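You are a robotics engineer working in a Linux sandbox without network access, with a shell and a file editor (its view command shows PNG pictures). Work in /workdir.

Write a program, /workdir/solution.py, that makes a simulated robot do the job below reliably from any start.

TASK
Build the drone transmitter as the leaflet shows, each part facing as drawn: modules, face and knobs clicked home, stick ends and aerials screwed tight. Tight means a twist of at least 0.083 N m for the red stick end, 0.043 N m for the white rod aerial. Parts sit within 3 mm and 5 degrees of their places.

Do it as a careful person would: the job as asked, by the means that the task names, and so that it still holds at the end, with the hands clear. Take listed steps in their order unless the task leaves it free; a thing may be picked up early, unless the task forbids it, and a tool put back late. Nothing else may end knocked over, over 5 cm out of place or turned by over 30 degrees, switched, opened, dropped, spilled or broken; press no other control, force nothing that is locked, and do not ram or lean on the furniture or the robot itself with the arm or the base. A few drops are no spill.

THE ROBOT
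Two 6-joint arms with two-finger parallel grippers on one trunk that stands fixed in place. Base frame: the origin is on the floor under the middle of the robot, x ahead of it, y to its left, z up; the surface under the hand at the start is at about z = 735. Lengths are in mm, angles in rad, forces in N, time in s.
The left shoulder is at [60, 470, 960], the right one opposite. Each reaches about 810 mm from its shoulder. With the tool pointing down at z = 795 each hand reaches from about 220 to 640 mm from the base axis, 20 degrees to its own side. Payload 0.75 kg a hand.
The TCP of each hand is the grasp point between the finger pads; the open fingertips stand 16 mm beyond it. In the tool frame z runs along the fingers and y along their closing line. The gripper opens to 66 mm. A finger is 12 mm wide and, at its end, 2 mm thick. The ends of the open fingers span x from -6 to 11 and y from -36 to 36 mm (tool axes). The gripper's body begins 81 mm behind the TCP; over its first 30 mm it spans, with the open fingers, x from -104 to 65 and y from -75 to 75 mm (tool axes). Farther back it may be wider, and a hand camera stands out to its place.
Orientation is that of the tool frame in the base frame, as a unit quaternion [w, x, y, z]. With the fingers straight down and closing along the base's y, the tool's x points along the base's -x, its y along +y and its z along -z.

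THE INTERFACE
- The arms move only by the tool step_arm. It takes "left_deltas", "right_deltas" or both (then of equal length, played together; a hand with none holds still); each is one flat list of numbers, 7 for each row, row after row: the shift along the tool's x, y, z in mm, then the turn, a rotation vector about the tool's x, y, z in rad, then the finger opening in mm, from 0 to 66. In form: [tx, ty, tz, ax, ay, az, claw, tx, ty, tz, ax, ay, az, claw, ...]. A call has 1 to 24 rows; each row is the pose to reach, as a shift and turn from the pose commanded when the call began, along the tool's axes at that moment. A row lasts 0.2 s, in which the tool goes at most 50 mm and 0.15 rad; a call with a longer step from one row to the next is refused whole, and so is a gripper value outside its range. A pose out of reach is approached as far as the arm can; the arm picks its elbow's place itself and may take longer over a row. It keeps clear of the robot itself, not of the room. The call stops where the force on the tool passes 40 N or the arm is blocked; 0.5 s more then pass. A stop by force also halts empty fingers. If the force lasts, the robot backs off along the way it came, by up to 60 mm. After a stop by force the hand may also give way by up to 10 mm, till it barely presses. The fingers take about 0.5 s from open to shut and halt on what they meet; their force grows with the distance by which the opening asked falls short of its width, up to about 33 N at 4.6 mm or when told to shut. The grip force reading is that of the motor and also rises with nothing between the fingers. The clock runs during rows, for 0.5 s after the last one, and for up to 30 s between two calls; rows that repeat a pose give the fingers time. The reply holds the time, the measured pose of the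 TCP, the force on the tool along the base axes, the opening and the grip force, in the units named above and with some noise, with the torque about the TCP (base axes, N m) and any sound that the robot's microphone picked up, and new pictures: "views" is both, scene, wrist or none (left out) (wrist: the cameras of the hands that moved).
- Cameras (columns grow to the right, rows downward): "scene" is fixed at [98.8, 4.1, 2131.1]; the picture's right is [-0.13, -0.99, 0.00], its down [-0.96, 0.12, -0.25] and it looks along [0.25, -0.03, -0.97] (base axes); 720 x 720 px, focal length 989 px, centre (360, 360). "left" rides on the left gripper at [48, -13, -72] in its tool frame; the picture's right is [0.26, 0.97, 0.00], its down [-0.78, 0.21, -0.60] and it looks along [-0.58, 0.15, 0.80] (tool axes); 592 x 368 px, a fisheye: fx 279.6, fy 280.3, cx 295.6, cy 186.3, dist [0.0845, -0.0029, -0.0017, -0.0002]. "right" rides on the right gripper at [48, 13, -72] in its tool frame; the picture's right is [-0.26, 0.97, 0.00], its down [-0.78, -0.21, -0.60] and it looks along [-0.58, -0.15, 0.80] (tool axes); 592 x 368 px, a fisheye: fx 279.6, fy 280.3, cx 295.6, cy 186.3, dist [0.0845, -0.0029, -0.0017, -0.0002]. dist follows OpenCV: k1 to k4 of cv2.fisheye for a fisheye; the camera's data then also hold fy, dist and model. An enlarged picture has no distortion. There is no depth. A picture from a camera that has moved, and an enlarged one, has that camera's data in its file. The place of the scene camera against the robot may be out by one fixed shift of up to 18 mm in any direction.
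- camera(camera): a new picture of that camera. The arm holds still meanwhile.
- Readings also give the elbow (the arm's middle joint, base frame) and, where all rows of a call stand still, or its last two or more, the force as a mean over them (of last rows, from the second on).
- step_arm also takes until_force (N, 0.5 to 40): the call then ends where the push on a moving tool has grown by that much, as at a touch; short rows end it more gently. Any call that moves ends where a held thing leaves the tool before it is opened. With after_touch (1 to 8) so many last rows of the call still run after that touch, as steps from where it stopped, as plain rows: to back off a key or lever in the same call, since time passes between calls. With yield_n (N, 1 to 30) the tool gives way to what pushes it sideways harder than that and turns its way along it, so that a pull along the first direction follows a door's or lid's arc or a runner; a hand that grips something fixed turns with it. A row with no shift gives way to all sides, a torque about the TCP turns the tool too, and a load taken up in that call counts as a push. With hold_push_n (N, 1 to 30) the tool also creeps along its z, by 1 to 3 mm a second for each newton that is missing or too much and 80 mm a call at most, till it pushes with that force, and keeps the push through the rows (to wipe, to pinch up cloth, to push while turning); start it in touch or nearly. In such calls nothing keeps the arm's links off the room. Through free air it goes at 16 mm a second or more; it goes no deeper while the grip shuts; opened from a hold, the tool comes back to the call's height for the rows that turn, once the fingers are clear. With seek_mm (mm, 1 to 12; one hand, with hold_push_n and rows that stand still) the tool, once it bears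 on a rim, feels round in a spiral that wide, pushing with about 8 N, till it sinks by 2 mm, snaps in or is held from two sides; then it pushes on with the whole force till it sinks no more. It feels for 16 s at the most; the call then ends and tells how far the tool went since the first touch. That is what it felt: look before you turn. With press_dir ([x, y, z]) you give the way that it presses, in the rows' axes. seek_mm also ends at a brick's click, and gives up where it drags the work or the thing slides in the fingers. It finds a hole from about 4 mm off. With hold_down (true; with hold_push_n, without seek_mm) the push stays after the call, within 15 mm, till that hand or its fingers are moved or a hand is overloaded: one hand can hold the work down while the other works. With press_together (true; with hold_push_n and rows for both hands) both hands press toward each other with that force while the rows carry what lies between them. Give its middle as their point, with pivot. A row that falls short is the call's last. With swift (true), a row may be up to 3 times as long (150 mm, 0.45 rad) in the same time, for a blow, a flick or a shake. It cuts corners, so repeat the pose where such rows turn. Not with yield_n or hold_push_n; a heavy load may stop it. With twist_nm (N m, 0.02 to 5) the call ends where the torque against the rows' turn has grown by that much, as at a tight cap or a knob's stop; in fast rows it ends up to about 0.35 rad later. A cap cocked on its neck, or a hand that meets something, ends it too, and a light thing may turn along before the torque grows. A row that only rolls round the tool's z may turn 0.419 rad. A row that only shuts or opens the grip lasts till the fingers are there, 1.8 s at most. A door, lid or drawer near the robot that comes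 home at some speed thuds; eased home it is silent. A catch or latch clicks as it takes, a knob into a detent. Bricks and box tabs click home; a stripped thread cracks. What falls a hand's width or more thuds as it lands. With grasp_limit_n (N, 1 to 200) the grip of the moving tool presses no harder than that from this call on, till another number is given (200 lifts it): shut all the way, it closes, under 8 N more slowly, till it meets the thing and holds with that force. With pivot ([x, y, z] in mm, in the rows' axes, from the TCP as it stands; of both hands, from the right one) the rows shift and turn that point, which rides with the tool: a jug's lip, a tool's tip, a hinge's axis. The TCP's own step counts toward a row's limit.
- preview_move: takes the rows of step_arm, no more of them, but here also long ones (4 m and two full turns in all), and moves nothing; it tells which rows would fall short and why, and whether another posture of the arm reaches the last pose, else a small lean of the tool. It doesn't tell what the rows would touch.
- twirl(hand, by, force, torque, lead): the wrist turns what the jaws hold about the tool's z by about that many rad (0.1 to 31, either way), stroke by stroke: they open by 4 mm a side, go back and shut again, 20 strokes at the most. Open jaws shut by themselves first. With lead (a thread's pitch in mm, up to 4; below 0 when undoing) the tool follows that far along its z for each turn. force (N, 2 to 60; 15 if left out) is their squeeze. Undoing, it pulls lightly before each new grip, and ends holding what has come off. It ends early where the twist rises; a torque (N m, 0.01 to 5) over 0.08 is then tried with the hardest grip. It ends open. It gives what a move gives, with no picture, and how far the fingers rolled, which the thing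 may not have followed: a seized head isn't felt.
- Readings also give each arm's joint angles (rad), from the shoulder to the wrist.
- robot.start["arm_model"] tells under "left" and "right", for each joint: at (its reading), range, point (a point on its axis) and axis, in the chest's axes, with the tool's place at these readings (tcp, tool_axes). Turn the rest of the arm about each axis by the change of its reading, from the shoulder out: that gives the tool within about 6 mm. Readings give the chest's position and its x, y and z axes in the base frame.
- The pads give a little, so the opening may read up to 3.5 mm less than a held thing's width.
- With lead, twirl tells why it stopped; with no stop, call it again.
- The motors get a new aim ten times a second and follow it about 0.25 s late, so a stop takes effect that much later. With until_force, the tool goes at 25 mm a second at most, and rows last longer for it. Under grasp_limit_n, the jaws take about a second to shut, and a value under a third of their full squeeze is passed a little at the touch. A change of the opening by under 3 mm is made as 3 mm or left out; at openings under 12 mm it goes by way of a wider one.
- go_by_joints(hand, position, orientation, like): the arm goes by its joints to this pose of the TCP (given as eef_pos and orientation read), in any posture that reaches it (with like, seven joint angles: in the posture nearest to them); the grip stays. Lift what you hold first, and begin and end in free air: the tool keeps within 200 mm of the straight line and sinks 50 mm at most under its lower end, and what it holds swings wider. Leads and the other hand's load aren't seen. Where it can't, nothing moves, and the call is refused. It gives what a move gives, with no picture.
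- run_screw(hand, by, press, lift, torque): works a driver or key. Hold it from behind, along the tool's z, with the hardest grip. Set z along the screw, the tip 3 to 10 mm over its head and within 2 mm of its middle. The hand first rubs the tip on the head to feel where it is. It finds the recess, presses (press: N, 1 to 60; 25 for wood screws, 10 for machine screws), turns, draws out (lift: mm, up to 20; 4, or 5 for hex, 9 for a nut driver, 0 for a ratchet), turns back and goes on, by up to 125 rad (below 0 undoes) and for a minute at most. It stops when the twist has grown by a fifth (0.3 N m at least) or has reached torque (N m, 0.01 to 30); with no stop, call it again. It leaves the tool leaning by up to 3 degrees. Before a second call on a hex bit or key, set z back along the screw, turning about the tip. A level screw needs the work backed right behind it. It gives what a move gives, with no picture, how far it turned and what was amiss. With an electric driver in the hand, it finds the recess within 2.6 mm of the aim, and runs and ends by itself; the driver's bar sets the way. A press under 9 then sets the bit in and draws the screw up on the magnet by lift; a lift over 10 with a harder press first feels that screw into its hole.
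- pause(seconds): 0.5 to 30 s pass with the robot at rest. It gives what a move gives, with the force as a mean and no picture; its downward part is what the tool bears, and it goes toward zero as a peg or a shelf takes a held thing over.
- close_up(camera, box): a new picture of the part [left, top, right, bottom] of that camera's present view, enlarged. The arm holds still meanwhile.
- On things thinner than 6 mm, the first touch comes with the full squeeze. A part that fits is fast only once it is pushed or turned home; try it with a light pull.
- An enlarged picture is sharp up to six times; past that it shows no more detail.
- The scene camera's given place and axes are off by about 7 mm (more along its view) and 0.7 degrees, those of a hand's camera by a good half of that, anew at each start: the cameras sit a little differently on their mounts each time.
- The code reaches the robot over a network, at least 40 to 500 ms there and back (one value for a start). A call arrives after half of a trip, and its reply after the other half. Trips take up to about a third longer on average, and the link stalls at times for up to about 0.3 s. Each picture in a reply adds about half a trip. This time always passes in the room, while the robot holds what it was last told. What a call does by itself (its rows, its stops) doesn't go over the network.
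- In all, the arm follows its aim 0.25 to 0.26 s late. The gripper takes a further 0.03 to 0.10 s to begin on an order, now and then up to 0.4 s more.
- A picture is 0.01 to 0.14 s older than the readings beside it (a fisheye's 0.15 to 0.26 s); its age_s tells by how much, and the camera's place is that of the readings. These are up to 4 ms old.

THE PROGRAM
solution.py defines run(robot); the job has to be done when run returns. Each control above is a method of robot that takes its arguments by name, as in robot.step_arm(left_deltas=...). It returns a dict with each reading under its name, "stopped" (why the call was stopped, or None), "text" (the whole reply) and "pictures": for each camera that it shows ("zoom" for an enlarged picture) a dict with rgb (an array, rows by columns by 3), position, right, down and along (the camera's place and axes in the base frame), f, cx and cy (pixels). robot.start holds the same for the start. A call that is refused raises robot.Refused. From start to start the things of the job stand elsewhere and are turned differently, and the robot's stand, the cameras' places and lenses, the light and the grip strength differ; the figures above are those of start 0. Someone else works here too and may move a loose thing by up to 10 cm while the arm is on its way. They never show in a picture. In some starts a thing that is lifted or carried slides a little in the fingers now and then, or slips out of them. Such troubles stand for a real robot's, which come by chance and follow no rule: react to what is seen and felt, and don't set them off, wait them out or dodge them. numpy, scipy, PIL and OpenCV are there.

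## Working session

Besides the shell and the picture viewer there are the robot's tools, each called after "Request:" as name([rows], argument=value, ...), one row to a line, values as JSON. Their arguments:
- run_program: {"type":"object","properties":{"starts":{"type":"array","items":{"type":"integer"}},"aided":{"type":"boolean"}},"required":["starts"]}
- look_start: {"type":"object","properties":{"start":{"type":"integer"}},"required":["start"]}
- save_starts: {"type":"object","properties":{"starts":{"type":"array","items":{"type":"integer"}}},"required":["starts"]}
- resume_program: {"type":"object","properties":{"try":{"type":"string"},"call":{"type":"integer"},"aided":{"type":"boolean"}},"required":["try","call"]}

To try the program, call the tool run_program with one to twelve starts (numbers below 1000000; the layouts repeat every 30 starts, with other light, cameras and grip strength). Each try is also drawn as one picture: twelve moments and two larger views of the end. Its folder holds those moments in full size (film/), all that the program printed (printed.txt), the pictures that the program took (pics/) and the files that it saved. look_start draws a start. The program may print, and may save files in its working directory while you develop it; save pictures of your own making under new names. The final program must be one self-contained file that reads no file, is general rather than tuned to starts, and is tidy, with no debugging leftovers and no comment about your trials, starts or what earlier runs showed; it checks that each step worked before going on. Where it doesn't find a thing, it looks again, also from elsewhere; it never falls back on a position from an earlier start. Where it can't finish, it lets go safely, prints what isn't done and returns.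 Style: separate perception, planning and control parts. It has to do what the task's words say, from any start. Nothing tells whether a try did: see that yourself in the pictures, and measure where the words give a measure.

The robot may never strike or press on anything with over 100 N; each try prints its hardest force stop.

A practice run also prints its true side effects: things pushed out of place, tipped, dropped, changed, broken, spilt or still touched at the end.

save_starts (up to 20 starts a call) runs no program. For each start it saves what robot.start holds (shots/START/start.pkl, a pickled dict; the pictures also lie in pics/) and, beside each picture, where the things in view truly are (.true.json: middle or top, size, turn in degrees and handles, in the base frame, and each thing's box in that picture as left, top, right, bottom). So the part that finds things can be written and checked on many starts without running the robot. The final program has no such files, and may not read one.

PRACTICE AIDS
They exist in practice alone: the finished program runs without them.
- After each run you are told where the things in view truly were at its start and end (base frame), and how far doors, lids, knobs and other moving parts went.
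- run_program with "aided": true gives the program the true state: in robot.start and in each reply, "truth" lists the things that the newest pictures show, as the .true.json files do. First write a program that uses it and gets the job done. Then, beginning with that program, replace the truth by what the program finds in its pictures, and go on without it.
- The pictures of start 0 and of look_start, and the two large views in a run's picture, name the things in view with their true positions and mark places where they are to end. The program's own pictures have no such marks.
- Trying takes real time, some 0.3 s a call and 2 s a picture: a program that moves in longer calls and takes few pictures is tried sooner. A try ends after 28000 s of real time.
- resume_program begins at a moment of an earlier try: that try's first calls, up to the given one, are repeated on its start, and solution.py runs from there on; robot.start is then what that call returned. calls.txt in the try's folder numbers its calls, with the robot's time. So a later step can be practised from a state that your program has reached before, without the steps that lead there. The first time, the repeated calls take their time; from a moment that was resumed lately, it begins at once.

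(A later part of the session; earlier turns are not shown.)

```bash
cd /workdir && cat src/75_worker.py
```

```text
# =============================================================================
# Control: looking for things, taking them, leaving them, fitting them
# =============================================================================

class Setback(Exception):
    """A step did not go as planned; the job looks again and plans anew."""


class Worker(Arm):
    """An arm that handles the things of a scene."""

    def __init__(self, robot, side, scene):
        super().__init__(robot, side)
        self.scene = scene
        self.parked = False
        self.taken_from, self.held_gap = None, 0.0

    def go(self, poses, pace=1.0):
        done = self.glide(poses, pace)
        self.check_load()
        if not done:
            raise Setback("the arm was stopped")

    def travel(self, goal):
        self.parked = False
        self.go(route(self, goal, self.scene.besides(self.load)))

    def straight(self, goal, pace=0.35):
        step = difference(goal, self.tool)
        count = 1 + int(norm(step[:3]) / 12)
        self.go([nudged(self.tool, step * k / count) for k in range(1, count + 1)], pace)

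    def park(self):
        if not self.parked:
            self.travel(pose(self.chain.shoulder + (300, 0, 60), TOOL_DOWN))
        self.parked = True

    def check_load(self):
        if self.load and self.gap < self.held_gap - 2.5:
            lost, self.load = self.load, None
            self.scene.forget(lost)
            raise Setback(f"the {lost.kind.name} slipped out")

    def scan(self, any_rest=False):
        """Brings the scene up to date with what can be seen from here."""
        scene, view = self.scene, self.look()
        if not view.located:
            return
        scene.note_mat(view)
        for thing in scene.things:
            if thing is not self.load and has_gone(view, thing):
                log('gone', thing.kind.name)  # DEV
                scene.forget(thing)
        tried = []
        while True:
            blobs = [blob for blob in find_blobs(view, scene.things) if blob.whole and scene.expected(blob.middle)
                     and all(norm(blob.middle - point) > 3 for point in tried)]
            if not blobs:
                break
            blob = max(blobs, key=lambda blob: blob.area)
            tried.append(blob.middle)
            zoom = self.look(blob.corners, 8)
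            if zoom.inside(zoom.project(blob.corners), -25).all():
                thing = identify(zoom, blob, scene.expected(blob.middle), scene.around(blob.middle, 90), any_rest)
                log('blob', blob.middle, int(blob.area), thing and (thing.kind.name, thing.middle, yaw_of(thing.T) / DEG), level=1)  # DEV
                if thing:
                    scene.add(thing)

    def locate(self, thing, shift):
        """Measures where a thing stands, if that is within some mm of where it should."""
        scene = self.scene
        view = self.look(apply(thing.T, thing.kind.hull), 8 + 4 * shift)
        others = scene.around(thing.middle, 60, thing)
        if thing.kind is scene.assembly:
            prior = on_table(thing.T, shift, shift / 150)
            found = fit(view, thing.kind.mesh, prior, others)
            log('  base support %.2f' % found.support, difference(found.T, thing.T), level=1)  # DEV
            keep('base', view, thing.kind, prior, found, others)  # DEV
            T = found.T if found.support > 0.3 else None
        else:
            T = refind(view, thing, others, shift)
            log('  locate', thing.kind.name, T is not None and difference(T, thing.T), level=1)  # DEV
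        if T is None:
            scene.forget(thing)
            raise Setback(f"the {thing.kind.name} is not where it was")
        thing.T = T

    def take(self, thing, hold):
        """Grips a thing where it lies."""
        log('take', self.side, thing.kind.name, thing.middle, 'lean %.0f' % (lean_of(thing.T @ hold.tools) / DEG), 'cost %.1f' % hold.costs)  # DEV
        planned = thing.T

        def tool(height=0.0):
            return backed(thing.T @ hold.tools, height)

        self.opening = hold.openings
        self.travel(tool(CARRY_HEIGHT))
        self.look()
        self.locate(thing, 3.0)
        if norm(rotvec(thing.T @ inverse(planned))) > 0.25:
            raise Setback(f"the {thing.kind.name} lies another way")
        self.straight(tool(clearance(thing, tool(), hold.openings)))
        self.look()
        self.locate(thing, 1.5)
        self.settle(tool(clearance(thing, tool(), hold.openings)), across=1.0, upright=3, turn=2 * DEG, yaw=2 * DEG)
        self.straight(tool(1.0))
        self.settle(tool(), across=0.7, upright=1.0, turn=1.2 * DEG, yaw=1.5 * DEG, tries=8)
        log('  at grip', self.miss(tool(), PINCH), level=1)  # DEV
        self.grip(0)
        log('  gap %.1f of %.1f' % (self.gap, hold.widths), self.miss(tool(), PINCH), level=1)  # DEV
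        if not -4.5 < self.gap - hold.widths < 2.5:
            self.grip(hold.openings)
            self.straight(tool(CARRY_HEIGHT))
            raise Setback(f"the {thing.kind.name} was not gripped well")
        self.load, self.taken_from, self.held_gap = thing, thing.T, self.gap
        self.grasp = squared(inverse(self.tool) @ thing.T, hold.tools)

    def lift(self):
        self.straight(shifted(self.tool, EZ * 12))
        self.straight(shifted(self.tool, EZ * 25), 0.6)
        self.measure_load(self.look(apply(self.tool @ self.grasp, self.load.kind.hull), 20), 2.0)

    def measure_load(self, view, slack):
        """Measures how the load sits in the fingers."""
        kind = self.load.kind
        prior = in_fingers(self.tool, self.grasp, kind, slack)
        hand, view.hand = view.hand, fingers_mesh(self.gap).moved(inverse(self.mount))
        others = self.scene.around(self.load.middle, 60, self.load)
        found = fit(view, kind.mesh, prior, others)
        view.hand = hand
        grasp = inverse(self.tool) @ found.T
        log('  load support %.2f' % found.support, difference(grasp, self.grasp), level=1)  # DEV
        keep('load', view, kind, prior, found, others)  # DEV
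        if found.support > 0.3:
            self.grasp, self.load.T = grasp, found.T

    def foot(self):
        """The lowest end of the load, in the tool's frame."""
        return self.grasp[:3, 3]

    def let_go(self):
        self.relax()
        self.load.T, self.load = self.tool @ self.grasp, None
        self.grip(self.held_gap + RELEASE_ROOM + 2)

    def withdraw(self):
        self.straight(backed(self.tool, 20))
        self.straight(backed(self.tool, CARRY_HEIGHT - 20), 0.8)

    def leave(self, goal):
        """Puts the load down at a pose on the table."""
        thing = self.load
        log('leave', thing.kind.name, goal[:3, 3], goal[2, 2])  # DEV
        self.travel(shifted(goal, EZ * CARRY_HEIGHT) @ inverse(self.grasp))
        self.look()
        self.straight(shifted(goal, EZ * 10) @ inverse(self.grasp), 0.6)
        self.look()
        self.measure_load(self.look(apply(self.load.T, thing.kind.hull), 20), 2.0)
        tool = goal @ inverse(self.grasp)
        self.settle(shifted(tool, EZ * 4), self.foot(), across=2.0, turn=1.5 * DEG, yaw=4 * DEG)
        self.press(tool, self.foot(), 2)
        self.let_go()
        self.withdraw()
        thing.T = laid_flat(thing.T, goal)
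        self.look()
        self.locate(thing, 2.0)

    def drag(self, site):
        """Slides the gripped base over the table to a site."""
        scene, start = self.scene, self.scene.base.T
        log('drag', start[:3, 3], site[:3, 3])  # DEV
        count = 2 + int(norm(site[:3, 3] - start[:3, 3]) / 20)
        self.go([shifted(slide(start, site, k / count), EZ * 3) @ inverse(self.grasp) for k in range(count + 1)], 0.4)
        self.press(site @ inverse(self.grasp), PINCH, 2)
        self.let_go()
        self.withdraw()
        scene.base.T = laid_flat(scene.base.T, site)
        self.look()
        self.locate(scene.base, 6.0)

    def align(self, seat, height):
        """Brings the load so high above a seat, watching both; returns the tool's pose with the load seated."""
        scene, kind = self.scene, self.load.kind
        yaw = max(0.6 / kind.radius, 0.4 * DEG) if kind.period else 4 * DEG
        for _ in range(6):
            self.settle(shifted(scene.base.T @ seat, EZ * height) @ inverse(self.grasp), self.foot(), yaw=min(yaw, 1.5 * DEG))
            view = self.look(np.r_[apply(self.tool @ self.grasp, kind.hull), apply(scene.base.T @ seat, kind.hull)], 45)
            self.measure_load(view, 1.0)
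            prior = on_table(scene.base.T, 1.2, 0.004)
            found = fit(view, scene.assembly.mesh, prior, [self.load.mesh])
            keep('base', view, scene.assembly, prior, found, [self.load.mesh])  # DEV
            log('  base support %.2f' % found.support, difference(found.T, scene.base.T), level=1)  # DEV
            if found.support > 0.3:
                scene.base.T = found.T
            seated = scene.base.T @ seat @ inverse(self.grasp)
            miss = self.miss(shifted(seated, EZ * height), self.foot())
            log('  align', miss, level=1)  # DEV
            if norm(miss[:2]) < 0.8 and abs(miss[2]) < 2 and norm(miss[3:5]) < 1.8 * DEG and abs(miss[5]) < 1.3 * yaw:
                break
        return seated

    def insert(self, seat):
        """Sets the load into a seat of the base, presses or screws it home, and lets go."""
        scene, base, thing, kind = self.scene, self.scene.base, self.load, self.load.kind
        costs = seating_costs(self, kind, base.T @ seat, inverse(self.grasp)[None], [self.held_gap + 2], scene.besides(thing))
        log('insert', kind.name, seat[:3, 3], 'cost %.1f' % costs.min())  # DEV
        seat = seat @ kind.turns[costs.argmin()]

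        def tool(height):
            return shifted(base.T @ seat, EZ * height) @ inverse(self.grasp)

        self.travel(tool(kind.gates[-1] + 45))
        self.look()
        self.locate(base, 3.0)
        for gate in kind.gates:
            self.straight(tool(gate + 5), 0.5)
            self.look()
            self.align(seat, gate + 3)
        for _ in range(3):
            height = self.press(tool(0), self.foot(), 24 if kind.clicks else 6)
            self.check_load()
            if height < (gate - 3 if kind.twist else 2.5):
                break
            self.straight(tool(gate + 5))
            self.align(seat, gate + 3)
        else:
            raise Setback(f"the {kind.name} does not go in")
        if kind.twist:
            self.screw()
        self.let_go()
        self.withdraw()
        self.look()
        self.inspect(thing, seat)
        scene.join_to_base(thing, seat)

    def screw(self):
        self.relax()
        for _ in range(3):
            reply = self.read(self.robot.twirl(hand=self.side, by=31, force=15, torque=1.3 * self.load.kind.twist, lead=1.0))
            log('  twirl', reply['stopped'], self.tool[:3, 3], self.q[5], self.gap)  # DEV
            self.aim = self.q + DROOP
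            if reply["stopped"]:
                break

    def inspect(self, thing, seat):
        """How far a fitted thing is from its seat."""
        base = self.scene.base
        thing.T = base.T @ seat
        view = self.look(apply(thing.T, thing.kind.hull), 50)
        first = fit(view, base.kind.mesh, on_table(base.T, 1.5, 0.006), [thing.mesh])
        base.T = first.T
        prior = within(base.T @ seat, [1, 1, 2.5], [0.02, 0.02, 0.02 * bool(thing.kind.period)])
        found = fit(view, thing.kind.mesh, prior, [base.mesh])
        keep('inspect', view, thing.kind, prior, found, [base.mesh])  # DEV
        log('inspect', thing.kind.name, 'support %.2f %.2f' % (first.support, found.support), difference(inverse(base.T) @ found.T, seat))  # DEV
```

```bash
cd /workdir && cat src/70_arm.py src/80_job.py
```

```text
# =============================================================================
# Control: one arm with its gripper and camera
# =============================================================================

ROW_SHIFT, ROW_TURN, MOST_ROWS = 45.0, 0.135, 24
FRICTION = np.array([0.003, 0.017, 0.008, 0.005, 0.005, 0.005])  # how far a joint's aim leads it when it slides
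DROOP = np.array([0, -0.012, 0, 0, 0, 0])  # aim less reading, in the middle of the friction
GIVE = 1e-3 / np.array([110, 200, 250, 30, 55, 20])  # rad of lead for each N mm of torque
WIDE_BOX = [86, 0, 506, 368]


class Arm:
    """Moves the tool to true poses in spite of soft joints that stick."""

    def __init__(self, robot, side):
        start = robot.start
        self.robot, self.side = robot, side
        self.chain = Chain(start["arm_model"][side], np.array(start["chest position"]))
        self.lens = start["pictures"][side]
        self.calibration = Calibration(self.chain, self.joints_read(start))
        self.read(start)
        self.mount = self.stated_mount = inverse(self.chain.forward(self.q)) @ View(self.lens).read
        self.load, self.grasp = None, None  # the thing in the fingers, and its pose in the tool's frame
        self.aim = self.q.copy()  # the joints as commanded
        self.opening = FULL_GAP
        self.mat_colour = View(self.lens).mat_colour

    @property
    def q(self):
        return self.calibration.q

    @property
    def tool(self):
        return self.calibration.tool(self.q)

    def joints_read(self, reply):
        w, x, y, z = reply[self.side + "_orientation"]
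        return self.chain.refine(np.array(reply[self.side + "_joint angles"])[MOVING_JOINTS] * self.chain.signs,
                                 pose(reply[self.side + "_eef_pos"], Rotation.from_quat([x, y, z, w]).as_matrix()))

    def read(self, reply):
        self.reply = reply
        self.gap = reply[self.side + "_finger_gap"]
        self.force = np.array(reply[self.side + "_contact_force"])
        self.calibration.track(self.joints_read(reply))
        return reply

    def send(self, poses, **options):
        """One call with rows through these poses, which are given as the readings give them."""
        back = inverse(self.chain.forward(self.aim))
        rows = [[*(back @ T)[:3, 3], *rotvec(back @ T), self.opening] for T in poses]
        reply = self.read(self.robot.step_arm(**{self.side + "_deltas": np.ravel(rows).tolist()}, **options))
        self.aim = self.chain.joints(poses[-1])
        return reply

    def follow(self, aims, pace=1.0, **options):
        """Runs through joint aims in rows that are short enough; False if it was stopped."""
        poses, last = [], self.aim
        for aim in aims:
            step = difference(self.chain.forward(aim), self.chain.forward(last))
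            turn = max(norm(step[3:]), np.abs(aim - last).max())
            count = int(1.1 * max(norm(step[:3]) / ROW_SHIFT, turn / ROW_TURN) / pace) + 1
            poses += [self.chain.forward(last + (aim - last) * k / count) for k in range(1, count + 1)]
            last = aim
        for first in range(0, len(poses), MOST_ROWS):
            if self.send(poses[first:first + MOST_ROWS], **options)["stopped"]:
                self.aim = self.q + DROOP
                return False
        return True

    def step_joints(self, step):
        """Moves the joints by a small step; those with none are left in the middle of their friction."""
        before, lead = self.q, np.sign(step) * FRICTION
        self.follow([before + step + DROOP + lead])
        moved = self.q - before
        doubt = self.q + DROOP + np.sign(moved) * FRICTION - self.aim
        self.aim = self.aim + np.where(np.abs(moved) > 0.002, 0.5 * doubt, -0.3 * lead)

    def glide(self, poses, pace=1.0, **options):
        """Moves through true poses of the tool; each joint's aim leads it by its friction."""
        goals = np.array([self.q] + [self.calibration.joints(T) for T in poses])
        steps = np.diff(goals, axis=0)
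        leads = np.where(np.abs(steps) > 0.002, np.sign(steps), 0) * FRICTION
        done = self.follow(goals[1:] + DROOP + leads, pace, **options)
        if done:
            self.aim = np.where(np.abs(steps[-1]) > 2 * FRICTION, self.q + DROOP + leads[-1], self.aim)
        return done

    def miss(self, T, point):
        """The nudge that a point of the tool lacks to its place under the pose T."""
        return difference(T @ pose(point), self.tool @ pose(point))

    def settle(self, T, point=(0, 0, FINGERTIP), across=0.6, upright=1.5, turn=0.9 * DEG, yaw=0.9 * DEG, tries=14):
        """Small steps until a point of the tool is in place; the light wrist takes the last of them."""
        weights = np.array([1, 1, 0.3, 45, 45, 45])
        for _ in range(tries):
            miss = self.miss(T, point)
            if norm(miss[:2]) < across and abs(miss[2]) < upright and (np.abs(miss[3:]) < (turn, turn, yaw)).all():
                return True
            J = carried(self.tool[:3, 3], apply(self.tool, point)) @ self.calibration.jacobian()
            step = np.linalg.solve(J.T * weights ** 2 @ J + np.diag([1e3] * 3 + [1] * 3), J.T * weights ** 2 @ miss)
            heavy = J[:, :3] * step[:3]
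            sideways = np.abs(step[0]) * norm(J[:2, 0]) > 0.5 * turn * self.chain.hand
            in_plane = abs(miss[2]) > 0.8 * upright or abs(step[1:3].sum() + step[4]) + abs(
                norm(heavy[:2, 1:].sum(1)) / self.chain.hand) > 0.7 * turn
            step[:3] *= np.array([sideways, in_plane, in_plane]) & (np.abs(step[:3]) > 0.0012)
            light = J[:, 3:] * weights[:, None]
            step[3:] = np.linalg.solve(light.T @ light + np.eye(3), light.T @ (weights * (miss - J[:, :3] @ step[:3])))
            step[3:] *= np.abs(step[3:]) > np.array([0.55 * across / self.chain.hand] * 2 + [0.5 * yaw])
            before = self.q  # DEV
            self.step_joints(step)
            log('    settle', miss, 'step', 1000 * step[None], 'got', 1000 * (self.q - before)[None], level=3)  # DEV
        return False

    def press(self, goal, point, most, enough=lambda: False):
        """Lowers a point of the tool toward its place, pushing up to so many N where it is held up.

        Returns how far above its place it stays. The push is shared out among the joints so that it acts straight down.
        """
        force, stalls, height = 0.0, 0, -self.miss(goal, point)[2]
        for _ in range(24):
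            step = self.calibration.joints(shifted(goal, EZ * max(height - (1.5 if force else 4), -2))) - self.q
            levers = (carried(self.tool[:3, 3], apply(self.tool, point)) @ self.calibration.jacobian())[2]
            lead = np.sign(step) * (np.abs(step) > 0.0012) * FRICTION
            stopped = not self.follow([self.q + step + DROOP + lead - force * GIVE * levers])
            sunk, height = height + self.miss(goal, point)[2], -self.miss(goal, point)[2]
            log('  press f %.0f' % force, 'height %.1f' % height, 'miss', self.miss(goal, point), 'F', self.force, 'gap', self.gap, level=1)  # DEV
            stalls = stalls + 1 if force >= most and sunk < 0.3 else 0
            if stopped or enough() or height < -4 or stalls > (height > 1):
                break
            if sunk < 1:
                force = min(force + 6, most)
        return height

    def relax(self):
        self.follow([self.q + DROOP])

    def grip(self, opening, **options):
        self.opening = float(np.clip(opening, 0, FULL_GAP))
        return self.send([self.chain.forward(self.q + DROOP)], **options)

    def box_around(self, points, margin):
        """The box in the camera's own wide-angle picture that holds these points."""
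        local = apply(inverse(self.tool @ self.mount), points)
        angle = np.arctan2(norm(local[:, :2]), local[:, 2])
        radius = angle * np.polyval([*self.lens["dist"][::-1], 1], angle ** 2) * self.lens["f"]
        pixels = unit(local[:, :2]) * radius[:, None] + (self.lens["cx"], self.lens["cy"])
        size = np.array(self.lens["rgb"].shape[1::-1])
        low, high = np.clip(pixels.min(0) - margin, 0, size), np.clip(pixels.max(0) + margin, 0, size)
        middle, half = np.clip((low + high) / 2, 30, size - 30), max((high - low).max() / 2, 32)
        return np.r_[np.maximum(middle - half, 0), np.minimum(middle + half, size)].astype(int).tolist()

    def look(self, points=None, margin=12):
        """A wide view, which also improves the calibration, or an enlarged one of some points."""
        box = WIDE_BOX if points is None else self.box_around(points, margin)
        view = View(self.robot.close_up(camera=self.side, box=box)["pictures"]["zoom"], self.mat_colour)
        self.calibration.track(self.chain.refine(self.q, view.read @ inverse(self.stated_mount)))
        view.hand = fingers_mesh(self.gap).moved(inverse(self.mount))
        view.T, cov = self.calibration.camera(self.mount)
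        view.located = False
        if points is None:
            found = locate_on_grid(view, cov)
            if found:
                self.calibration.learn(self.mount, *found)
                view.T, view.located, self.mat_colour = self.tool @ self.mount, True, view.mat_colour
        if self.load:
            self.load.T = self.tool @ self.grasp
        return view

    def find_mount(self):
        """Sets the camera's true place on the gripper by the outline of the fingers; True if it is sure."""
        view = View(self.robot.close_up(camera=self.side, box=WIDE_BOX)["pictures"]["zoom"])
        view.T = self.stated_mount
        fingers, best = fingers_mesh(self.gap), Estimate(np.eye(4), None)
        for shift in (0, -5, 5, 0):
            start = pose(best.T[:3, 3] + EZ * shift)
            found = fit(view, fingers, within(start, 3.5, 0.005), least_contrast=0.6)
            best = max(best, found, key=lambda estimate: estimate.support)
        self.mount = inverse(best.T) @ self.stated_mount
        return best.support > 0.7


# =============================================================================
# The job
# =============================================================================

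STATIONS = [(460, 120), (370, 0), (320, 160), (320, 380), (460, 380), (600, 380), (600, 120)]
EASY_FIT = 4.5  # a part that costs more to fit from where it lies is first brought nearer


class Stuck(Exception):
    """The job cannot go on."""


class Job:
    """Finds the parts, brings the base within the right arm's easy reach, and fits them in the leaflet's order."""

    def __init__(self, robot):
        self.scene = Scene()
        self.fitter, self.helper = self.workers = [Worker(robot, side, self.scene) for side in ("right", "left")]
        self.ferried = set()

    def use(self, worker):
        """Gets the other arm out of the way."""
        for other in self.workers:
            if other is not worker:
                other.park()
        return worker

    def scan_at(self, worker, point, distance, facing=None, any_rest=False):
        goal = viewpoint(worker, np.array([*point[:2], TABLE_Z]), distance, facing)
        if goal is not None:
            self.use(worker).travel(goal)
            worker.scan(any_rest)

    def survey(self):
        for worker in self.workers:
            worker.park()
        for worker in self.workers:
            side = np.sign(worker.chain.shoulder[1])
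            if worker is self.helper:
                worker.calibration.share_stand(self.fitter.calibration)
            self.use(worker).travel(viewpoint(worker, np.array([460, side * 120, TABLE_Z]), 350, 0.0))
            sure = worker.find_mount()
            log('mount', sure, difference(worker.mount, worker.stated_mount))  # DEV
            for x, y in STATIONS:
                self.scan_at(worker, (x, side * y), 350, 0.0)
        log('lacking', [kind.name for kind in self.scene.lacking()])  # DEV

    def search(self):
        """Looks for the things that are not known: first where the arm is, then all over, from changing places."""
        for attempt in range(3):
            for worker in sorted(self.workers, key=lambda worker: worker.parked):
                side = np.sign(worker.chain.shoulder[1])
                here = [] if worker.parked else [worker.tool[:3, 3]]
                stations = [np.array([x + 45 * attempt, side * (y + 60 * attempt - 60)]) for x, y in STATIONS]
                for point in here + sorted(stations, key=lambda point: norm(point - worker.tool[:2, 3])):
                    if not self.scene.lacking():
                        return
                    self.scan_at(worker, point, 330 - 30 * attempt, any_rest=True)
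        if self.scene.lacking():
            raise Stuck(f"the {self.scene.lacking()[0].name} cannot be found")

    def ferry(self, thing, keep_free=()):
        move = plan_ferry(self.workers, self.fitter, thing, self.scene, keep_free)
        if move is None:
            neighbour = in_the_way(self.workers, thing, self.scene.things)
            move = neighbour and plan_ferry(self.workers, self.fitter, neighbour, self.scene, [*keep_free, neighbour])
        if move is None:
            raise Stuck(f"the {thing.kind.name} cannot be taken")
        worker = self.use(move.arm)
        worker.take(move.thing, move.hold)
        worker.lift()
        worker.leave(move.goal)
        self.ferried.add(move.thing)

    def place_base(self):
        """One step toward having the base at a good site; True once it is."""
        plan = plan_site(self.workers, self.fitter, self.scene)
        if plan is None:
            return True
        move, blockers = plan
        log('site', move.arm.side, move.goal[:2, 3], 'cost %.1f' % move.cost, [thing.kind.name for thing in blockers])  # DEV
        track = [Thing(BASE, slide(self.scene.base.T, move.goal, fraction)) for fraction in np.linspace(0, 1, 6)]
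        for thing in blockers:
            self.ferry(thing, track)
        worker = self.use(move.arm)
        worker.take(move.thing, move.hold)
        worker.drag(move.goal)
        return False

    def fit_part(self, kind, seat):
        """One step toward having a part in a seat; True once it is."""
        scene = self.scene
        things = sorted(scene.all_of(kind), key=lambda thing: (not thing.upright, norm(thing.middle - self.fitter.chain.shoulder)))
        for thing in things:
            hold = plan_fitting(self.fitter, thing, scene.base.T @ seat, scene.things)
            if hold and (hold.costs < EASY_FIT or thing in self.ferried):
                worker = self.use(self.fitter)
                worker.take(thing, hold)
                worker.lift()
                worker.insert(seat)
                return True
        self.ferry(things[0])
        return False

    def recover(self):
        """Puts back what a hand still holds."""
        for worker in self.workers:
            if worker.load:
                worker.leave(worker.taken_from)

    def persist(self, step, *arguments):
        for _ in range(10):
            try:
                self.recover()
                self.search()
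                checkpoint(self)  # DEV
                if step(*arguments):
                    return
            except Setback as setback:
                log('SETBACK', setback)  # DEV
        raise Stuck("too many setbacks")

    def build(self):
        if not self.scene.things:  # DEV
            self.survey()
        if not self.scene.fitted:  # DEV
            self.persist(self.place_base)
        for kind in LEAFLET_ORDER:
            for seat in kind.seats[self.scene.fitted.count(kind):]:
                self.persist(self.fit_part, kind, seat)
        self.fitter.park()


def run(robot):
    job = Job(robot)
    try:
        job.build()
        print("The transmitter is built.")
    except Stuck as reason:
        print("Not finished:", reason)
```

```bash
cd /workdir && cat src/00_head.py src/10_geometry.py src/25_parts.py src/27_kinds.py src/45_scene.py
```

```text
"""Builds the drone transmitter of the leaflet with two soft arms.

Sections: geometry, shapes of the parts, perception, planning, control, the job.
Lengths are in mm, angles in rad. A pose is a 4 x 4 matrix.
"""
import itertools
from dataclasses import dataclass, replace
from functools import cached_property

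import cv2
import numpy as np
from scipy.spatial import ConvexHull
from scipy.spatial.transform import Rotation

cv2.setNumThreads(1)


# =============================================================================
# Geometry
# =============================================================================

DEG = np.pi / 180
EX, EY, EZ = np.eye(3)
TABLE_Z = 735.0


def rot(vector):
    return cv2.Rodrigues(np.asarray(vector, float).reshape(3))[0]


def rotvec(matrix):
    return Rotation.from_matrix(matrix[:3, :3]).as_rotvec()


def pose(position=(0, 0, 0), rotation=None):
    T = np.eye(4)
    T[:3, 3] = position
    if rotation is not None:
        T[:3, :3] = rotation
    return T


def flat_pose(x, y, z, yaw=0.0):
    return pose((x, y, z), rot(EZ * yaw))


def inverse(T):
    return pose(-T[:3, :3].T @ T[:3, 3], T[:3, :3].T)


def apply(T, points):
    return np.asarray(points, float) @ T[:3, :3].T + T[:3, 3]


def shifted(T, shift):
    """T moved along the axes of the frame that it is given in."""
    return pose(T[:3, 3] + shift, T[:3, :3])


def nudged(T, step):
    """T moved by step[:3] and turned about its own origin by step[3:], in the outer axes."""
    return pose(T[:3, 3] + step[:3], rot(step[3:]) @ T[:3, :3])


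def difference(A, B):
    """The step that nudges B onto A."""
    return np.r_[A[:3, 3] - B[:3, 3], rotvec(A[:3, :3] @ B[:3, :3].T)]


def yaw_of(T):
    return np.arctan2(T[1, 0], T[0, 0])


def wrap(angle, period=2 * np.pi):
    return (angle + period / 2) % period - period / 2


def norm(vectors):
    return np.linalg.norm(vectors, axis=-1)


def unit(vectors):
    vectors = np.asarray(vectors, float)
    return vectors / np.maximum(norm(vectors), 1e-12)[..., None]


def heading(angle):
    return np.array([np.cos(angle), np.sin(angle), 0.0])


def turn_between(a, b):
    """The shortest rotation vector that takes the unit vector a to b."""
    axis = np.cross(a, b)
    return unit(axis) * np.arctan2(norm(axis), a @ b)


def tukey(residual, limit):
    return np.clip(1 - (residual / limit) ** 2, 0, None) ** 2



def pocket(half_x, half_y, floor, rim, wall, chamfer, material):
    profile = [(wall, floor), (wall, rim), (chamfer, rim), (0, rim - chamfer), (0, floor)]
    return prism(half_x, half_y, profile, material)


def base_mesh():
    floor = 6.0
    pin = lathe([(1.6, floor), (1.6, 16.4), (0.8, 20)], "grey", top="grey", facets=10)
    return join(
        prism(85, 70, [(0, 0), (0, 19.8), (-3, 19.8), (-3, floor)], "grey", 22, 5, "grey", "grey"),
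        pair(pocket(22.35, 20.35, floor, 13.9, 3.2, 1.5, "grey"), 52, 8),
        pair(pocket(9.35, 7.35, floor, 13.9, 3.2, 1.5, "grey"), 56, 51),
        pocket(29.35, 15.35, floor, 13.9, 3.2, 1.5, "grey").at(0, -47),
        patch(5.5, 14.1, floor, "red").at(23, -47),
        pair(lathe([(11.5, floor), (11.5, 13.6), (9.5, 13.6), (8.3, 11), (8.3, floor)], "grey"), 56, -43),
        pair(pin, 18.5, 47), pair(pin, 18.5, -19),
        pair(box(11, 10, 0, 18.8, "grey", 3.2, 3), 40, 81),
        pair(lathe([(2.8, 18.8), (2.8, 25.9), (1.3, 27.8)], "brass", top="brass", facets=16), 40, 81),
        pair(box(6.1, 1.6, floor, 25.6, "grey"), 32, 65.3),
        pair(box(6.5, 1.6, floor, 25.6, "grey"), 39.6, -65.3),
        pair(box(1.7, 6, floor, 25.6, "grey"), 80.5, -24))


def face_mesh():
    top = 19.0
    bezel = [(21.4, top), (21.4, top + 0.05), (18.9, top + 0.05), (18.9, top + 0.03)]
    return join(
        box(85, 70, 0, top, "cream", 22, 5),
        pair(lathe(bezel, "dark", top="open", facets=32), 52, 8),
        pair(disc(4.4, top, "open", 16), 56, 51),
        patch(16.7, 10.6, top, "open").at(0, -4),
        box(7.8, 11.8, top, 32.7, "dark", 2.8, 2).at(0, 25),
        pair(lathe([(2.95, top), (2.95, 24.9), (1.3, 26.9)], "steel", top="steel", facets=16), 27, 52),
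        *[patch(0.7, 6, top, "dark").at(4 * k, -53) for k in range(-4, 5)])


def battery_mesh():
    return join(box(29, 14.95, 0, 23.5, "teal", 3, 3), box(5.3, 15, 0, 23.6, "red", 3, 3).at(23.75),
                patch(20.1, 10.2, 23.6, "white").at(-4.9))


def board_mesh():
    under, top = 8.4, 9.9
    foot = join(lathe([(3.6, 0), (3.6, under)], "brass", bottom="brass", facets=12),
                lathe([(3.6, top + 0.03), (1.7, top + 0.03)], "brass", top="bore", facets=12))
    return join(
        box(22.85, 38, under, top, "green", 1.9, 2), pair(foot, 18.5, 33), pair(foot, 18.5, -33),
        pocket(12.2, 7.2, top, 15.9, 2.8, 1.2, "blue").at(0, -18),
        pocket(9.15, 6.15, top, 15.9, 2.8, 1.2, "white").at(0, 19))


def display_mesh():
    under, top = 6.2, 18.6
    return join(box(12, 6.5, 0, under, "black"), box(18.9, 12.85, under, top, "blue"),
                patch(16.6, 7.6, top, "lcd").at(0, 3.4), patch(16.6, 2.9, top, "white").at(0, -8.5))


def radio_mesh():
    under, top = 6.3, 16.8
    return join(box(9, 5.7, 0, under, "black"), box(14.85, 9.85, under, top, "steel"),
                lathe([(2.6, top), (2.6, 17.7)], "brass", top="brass", facets=16))


def motor_mesh():
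    return join(lathe([(8, 0), (8, 18.9), (7, 20.1)], "steel", "steel", "steel"),
                lathe([(5.5, 20.6), (5.5, 26)], "brass", "brass", "brass"))


def toggle_mesh():
    lever = [(3.2, 28.4), (3.2, 35.8), (1.25, 36.9), (2.15, 49.9), (1.2, 52.3)]
    return join(prism(8.8, 6.9, [(0, 0), (0, 24.6), (0, 28.4, "steel")], "orange", bottom="orange", top="steel"),
                lathe(lever, "steel", top="steel", facets=16))


def stick_mesh():
    top = 28.6
    screw = disc(1.55, top, "steel", 10)
    label = patch(11, 6.1, 0, "label").moved(pose((0, -19.75, 16.6), rot(EX * np.pi / 2)))
    gimbal = [(18, top), (18, 31.9), (16.5, 33.5), (13.3, 33.5), (10.3, 36.1, "black"), (4, 38)]
    return join(
        box(21.75, 19.75, 0, top, "black", 1.2, 2),
        label, label.moved(flat_pose(0, 0, 0, np.pi)),
        pair(screw, 18, 16), pair(screw, 18, -16),
        lathe(gimbal, "steel", top="black", facets=32),
        lathe([(3.8, 38), (3.8, 43.5)], "steel", top="steel", facets=12),
        lathe([(1.95, 43.5), (1.95, 51.2), (0.4, 53.7)], "steel", top="steel", facets=12))


def knob_mesh():
    return join(lathe([(8.7, 0), (8.7, 15.2)], "black", "black", "dark"), disc(6.25, 15.2, "yellow"),
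                disc(3.5, 0, "bore", 12).moved(pose(rotation=rot(EX * np.pi))))


def cap_mesh():
    profile = [(3.3, 0), (6.15, 0), (6.15, 11.8), (5.85, 12.1), (6.15, 12.4), (6.15, 18)]
    return lathe(profile, "ruby", "bore", "ruby")


def aerial_mesh():
    profile = [(6.95, 0), (6.95, 13.2), (6.95, 60, "white"), (5.6, 91), (3, 95.3)]
    return lathe(profile, "brass", "brass", "white")


def holder_mesh():
    return prism(44.5, 19.5, [(0, 0), (0, 10)], "grey", 4, 3, "grey", "white")


def finger_mesh(side):
    """One finger in the tool's frame, with the gripper shut."""
    sections = [(-84, -17, 23, 8, 27.5), (-64, -19, 25, 8, 27.5), (-54, -26.1, 26.2, 7, 28.2),
                (-44, -23, 23, 6, 25.2), (-35, -19.5, 18.4, 5, 24.4), (FINGERTIP, -1.7, 8.2, 0.05, 1.8)]
    rings = []
    for z, x0, x1, inner, outer in sections:
        y0, y1 = sorted((side * inner, side * outer))
        rings.append([(x1, y1, z), (x0, y1, z), (x0, y0, z), (x1, y0, z)])
    return loft(rings, ["finger"] * 5, "finger", "finger")


FINGERTIP = 16.0
PINCH = np.array([2.5, 0, FINGERTIP - 4])  # the middle of a grip, in the tool's frame
FULL_GAP = 66.0
FINGERS = {side: finger_mesh(side) for side in (-1, 1)}


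def fingers_mesh(gap):
    return join(*[mesh.at(y=side * gap / 2) for side, mesh in FINGERS.items()])


@dataclass(eq=False)
class Kind:
    """A kind of part: its shape, the ways to hold it, and how it goes into the transmitter."""
    name: str
    mesh: Mesh
    period: float  # the turn about z after which it looks the same; 0 if it is round
    grips: list = ()  # (spot between the fingers, closing direction or None for any level one, width, cost)
    seats: list = ()  # its poses in the base's frame
    gates: tuple = (7.9,)  # how far above its seat it meets the things that guide it
    clicks: bool = False
    twist: float = 0.0  # the least twist (N m) with which it is screwed tight
    lies: bool = False  # it is found on its side

    @cached_property
    def middle(self):
        return (self.mesh.low + self.mesh.high) / 2

    @cached_property
    def radius(self):
        return norm(self.mesh.quads.reshape(-1, 3)[:, :2]).max()

    @cached_property
    def hull(self):
        corners = self.mesh.quads.reshape(-1, 3)
        return corners[ConvexHull(corners).vertices]

    @cached_property
    def skin(self):
        return self.mesh.surface(max(6.0, self.radius / 6))

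    @cached_property
    def turns(self):
        """The turns about z that leave it looking the same."""
        return np.array([flat_pose(0, 0, 0, yaw) for yaw in np.arange(0, 2 * np.pi - 1e-6, self.period or 15 * DEG)])

    @cached_property
    def rests(self):
        """The ways it can lie, as rotations with the yaw after which they repeat; the usual one first."""
        sides = [(rot(EY * np.pi / 2) @ rot(EZ * turn), 2 * np.pi)
                 for turn in np.arange(0, max(self.period, 1) - 0.1, np.pi / 2)]
        upright, over = [(np.eye(3), self.period)], [(rot(EX * np.pi), self.period)]
        if self.radius > 45:
            return upright
        return sides + upright + over if self.lies else upright + sides + over

    def resting(self, middle, rotation):
        """Its pose on the table with its middle over a point."""
        return pose((*(middle - rotation @ self.middle)[:2], TABLE_Z - (self.hull @ rotation[2]).min()), rotation)

    @cached_property
    def holds(self):
        """All poses of the tool in the part's frame that grip it, with the widths and costs of these grips."""
        tools, widths, costs = [], [], []
        for spot, closing, width, cost in self.grips:
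            ways = [heading(k * 15 * DEG) for k in range(24)] if closing is None else [closing, -closing]
            for way, lean in itertools.product(ways, np.arange(-180, 180, 10) * DEG):
                along = EX if way[2] else -EZ
                R = rot(way * lean) @ np.c_[np.cross(way, along), way, along]
                pinch = PINCH * (0, 1, 1) if self.twist and lean == 0 else PINCH  # it is to be on the wrist's axis
                tools.append(pose(spot - R @ pinch, R))
                widths.append(width)
                costs.append(cost)
        return np.array(tools), np.array(widths), np.array(costs)


ROUGH = 2.5  # the cost of a grip that is only good for moving a thing about


def box_grips(z, size_x, size_y):
    return [((0, 0, z), EY, size_y, 0.0), ((0, 0, z), EX, size_x, 0.3 if size_x < 50 else 1.5)]


def both_sides(x, y, z):
    return [pose((-x, y, z)), pose((x, y, z))]


BASE = Kind("base", base_mesh(), 2 * np.pi, [((0, 68.5, 14), EY, 3, 0.5), ((0, -68.5, 19), EY, 3, 2.0)]
            + [((side * 83.5, y, 14), EX, 3, 0.5) for side in (-1, 1) for y in (-41, 41)]
            + [((side * 40, 83, 11), EX, 22, 0.0) for side in (-1, 1)])
BATTERY = Kind("battery", battery_mesh(), 2 * np.pi, box_grips(19, 58, 30), [pose((0, -47, 6))])
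BOARD = Kind("board", board_mesh(), 2 * np.pi,
             [((0, 0, 9), EX, 45.7, 0.0), ((0, -18, 15.5), EY, 20, 1.5), ((0, 19, 15.5), EY, 18, 1.5)],
             [pose((0, 14, 6))], (14,))
RADIO = Kind("radio module", radio_mesh(), np.pi, box_grips(13, 29.7, 19.7), [pose((0, 33, 15.9))], (6,), clicks=True)
DISPLAY = Kind("display module", display_mesh(), 2 * np.pi, box_grips(14, 37.8, 25.7), [pose((0, -4, 15.9))], (6,),
               clicks=True)
MOTOR = Kind("motor", motor_mesh(), 0, [((0, 0, 16), None, 16, 0.0)], both_sides(56, -43, 6))
TOGGLE = Kind("toggle switch", toggle_mesh(), np.pi, box_grips(21, 17.6, 13.8), both_sides(56, 51, 6))
STICK = Kind("stick unit", stick_mesh(), np.pi, box_grips(22, 43.5, 39.5) + [((0, 0, 51), None, 4, ROUGH)],
             both_sides(52, 8, 6))
FACE = Kind("face", face_mesh(), 2 * np.pi, [((0, 25, 26), EY, 23.6, 0.0), ((0, 25, 26), EX, 15.6, 1.0)],
            [pose((0, 0, 20))], (23, 6.5), clicks=True)
KNOB = Kind("knob", knob_mesh(), 0, [((0, 0, 9), None, 17.4, 0.0)], both_sides(27, 52, 39), (8,), clicks=True)
CAP = Kind("stick end", cap_mesh(), 0, [((0, 0, 10), None, 12.3, 0.0), ((0, 0, 9), EZ, 18, ROUGH)],
           both_sides(52, 8, 49.5), (10.2,), twist=0.083, lies=True)
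AERIAL = Kind("aerial", aerial_mesh(), 0, [((0, 0, 42), None, 13.9, 0.0)], both_sides(40, 81, 18.8), (9,), twist=0.043)
HOLDER = Kind("aerial holder", holder_mesh(), np.pi)
HOLDER_SEATS = both_sides(22.5, 0, 10)
FULL_HOLDER = Kind("holder with aerials", join(HOLDER.mesh, *map(AERIAL.mesh.moved, HOLDER_SEATS)), np.pi)
LEAFLET_ORDER = [BATTERY, BOARD, RADIO, DISPLAY, MOTOR, TOGGLE, STICK, FACE, KNOB, CAP, AERIAL]
KINDS = [BASE, HOLDER] + LEAFLET_ORDER  # DEV


@dataclass(eq=False)
class Thing:
    kind: Kind
    T: np.ndarray

    @property
    def mesh(self):
        return self.kind.mesh.moved(self.T)

    @property
    def middle(self):
        return apply(self.T, self.kind.middle)

    @property
    def upright(self):
        return self.T[2, 2] > 0.95


# =============================================================================
# Perception: what lies where on the table
# =============================================================================

MAP_LOW, MAP_SIZE, MAT_CELL = np.array([100.0, -800.0]), np.array([900, 1600]), 5
LEAFLET_X = 660.0  # nothing is put down beyond this, where the leaflet stands
WORK_LOW, WORK_HIGH = np.array([190.0, -640.0]), np.array([800.0, 640.0])


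def silhouette(view, quads, grow=0):
    """The pixels that quads, given in the camera's frame, cover."""
    mask = np.zeros(view.size[::-1], np.uint8)
    ahead = quads[quads[..., 2].max(1) > 5]
    for corners in np.clip(view.pixels(ahead) * 4, -1e5, 1e5).astype(np.int32):
        cv2.fillConvexPoly(mask, corners, 1, shift=2)
    return cv2.dilate(mask, np.ones((2 * grow + 1,) * 2, np.uint8)) > 0


@dataclass
class Blob:
    middle: np.ndarray  # where its middle lies if that is just above the table
    corners: np.ndarray
    area: float
    whole: bool  # clear of the fingers and of the picture's border


def find_blobs(view, known):
    """Patches that are neither mat, nor fingers, nor one of the known things."""
    hidden = silhouette(view, view.hand.quads, 6)
    hidden[:2] = hidden[-2:] = hidden[:, :2] = hidden[:, -2:] = True
    rest = ~view.mat & ~hidden
    for thing in known:
        local = view.local(apply(thing.T, thing.kind.hull))
        if local[:, 2].min() > 10:
            cover = np.zeros(rest.shape, np.uint8)
            outer = cv2.convexHull(view.pixels(local).astype(np.int32))
            cv2.fillConvexPoly(cover, outer, 1)
            cv2.polylines(cover, [outer], True, 1, int(2 + 8 * view.f / local[:, 2].mean()))
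            rest &= cover == 0
    rest = cv2.morphologyEx(rest.astype(np.uint8), cv2.MORPH_OPEN, np.ones((3, 3), np.uint8))
    rest = cv2.morphologyEx(rest, cv2.MORPH_CLOSE, np.ones((5, 5), np.uint8))
    count, labels, stats, middles = cv2.connectedComponentsWithStats(rest)
    cut = set(labels[cv2.dilate(hidden.astype(np.uint8), np.ones((5, 5), np.uint8)) > 0].tolist())
    blobs = []
    for label, middle in enumerate(view.on_plane(middles[1:], TABLE_Z + 10), 1):
        left, top, width, height, pixels = stats[label]
        local = view.local(middle)
        area = pixels * local[2] ** 3 / norm(local) / view.f ** 2
        if 60 < area < 36000 and (middle[:2] > WORK_LOW).all() and (middle[:2] < WORK_HIGH).all():
            corners = np.array([(0, 0), (0, 1), (1, 0), (1, 1)]) * (width, height) + (left, top)
            blobs.append(Blob(middle, view.on_plane(corners, TABLE_Z + 10), area, label not in cut))
    return blobs


class Scene:
    """The things found so far, the parts that have become one with the base, and where bare mat has been seen."""

    def __init__(self):
        self.things = []
        self.assembly, self.fitted = BASE, []
        self.cells = MAP_LOW + (np.indices(MAP_SIZE // MAT_CELL).transpose(1, 2, 0) + 0.5) * MAT_CELL
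        self.bare = np.zeros(self.cells.shape[:2], bool)

    def all_of(self, kind):
        return [thing for thing in self.things if thing.kind is kind]

    def besides(self, *things):
        return [thing for thing in self.things if thing not in things]

    @property
    def base(self):
        return self.all_of(self.assembly)[0]

    def lacking(self):
        """The kinds of which fewer have been found than there are."""
        return [kind for kind in (self.assembly, HOLDER, *LEAFLET_ORDER)
                if len(self.all_of(kind)) + self.fitted.count(kind) < max(len(kind.seats), 1)]

    def expected(self, point):
        """The kinds that may turn up at a point: those that are lacking, and those that may have been moved there."""
        near = [thing.kind for thing in self.things if thing.kind.radius < 60 and norm((thing.middle - point)[:2]) < 125]
        kinds = list(dict.fromkeys(self.lacking() + near))
        return kinds + [FULL_HOLDER] * (HOLDER in kinds and AERIAL not in self.fitted)

    def add(self, thing):
        """Takes in a thing; if its kind is complete, it stands for the nearest one of them."""
        if thing.kind is FULL_HOLDER:
            self.things = self.besides(*self.all_of(HOLDER), *self.all_of(AERIAL))
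            self.things += [Thing(HOLDER, thing.T)] + [Thing(AERIAL, thing.T @ seat) for seat in HOLDER_SEATS]
        elif thing.kind in self.lacking():
            self.things.append(thing)
        else:
            min(self.all_of(thing.kind), key=lambda other: norm(other.middle - thing.middle)).T = thing.T

    def forget(self, thing):
        """Drops a thing that is no longer where it was, with what stood on it."""
        riders = [other for other in self.all_of(AERIAL)
                  if thing.kind is HOLDER and norm((other.middle - thing.middle)[:2]) < 35]
        self.things = self.besides(thing, *riders)

    def join_to_base(self, thing, seat):
        base = self.base
        base.kind = self.assembly = replace(base.kind, mesh=join(base.kind.mesh, thing.kind.mesh.moved(seat)))
        self.things.remove(thing)
        self.fitted.append(thing.kind)

    def around(self, point, reach, without=None):
        """The shapes of the things near a point."""
        return [thing.mesh for thing in self.things
                if thing is not without and norm((thing.middle - point)[:2]) < reach + thing.kind.radius]

    def note_mat(self, view):
        local = view.local(np.dstack([self.cells, np.full(self.bare.shape, TABLE_Z)]))
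        pixels = view.pixels(local)
        seen = view.inside(pixels, 2) & (norm(local) < 2 * (view.T[2, 3] - TABLE_Z)) & (local[..., 2] > 0)
        mat = cv2.erode((view.mat & ~silhouette(view, view.hand.quads, 6)).astype(np.uint8), np.ones((3, 3), np.uint8))
        self.bare |= seen & (sample(mat, pixels) > 0)

    def at(self, grid, points):
        """The values of a map at points."""
        cells = np.clip((points[..., :2] - MAP_LOW) // MAT_CELL, 0, np.array(grid.shape) - 1).astype(int)
        return grid[cells[..., 0], cells[..., 1]]

    def room(self, things):
        """A map of the distance to the nearest of some things or to the edge of the mat."""
        bare = cv2.morphologyEx(self.bare.astype(np.uint8), cv2.MORPH_OPEN, np.ones((5, 5), np.uint8))
        _, labels, stats, _ = cv2.connectedComponentsWithStats(bare)
        free = np.zeros_like(bare)
        largest = 1 + stats[1:, cv2.CC_STAT_AREA].argmax()
        cv2.fillConvexPoly(free, cv2.convexHull(cv2.findNonZero((labels == largest).astype(np.uint8))), 1)
        free[self.cells[..., 0] > LEAFLET_X] = 0
        for thing in things:
            cells = (apply(thing.T, thing.kind.hull)[:, :2] - MAP_LOW) // MAT_CELL
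            cv2.fillConvexPoly(free, cv2.convexHull(cells[:, ::-1].astype(np.int32)), 0)
        return cv2.distanceTransform(free, cv2.DIST_L2, 5) * MAT_CELL
```

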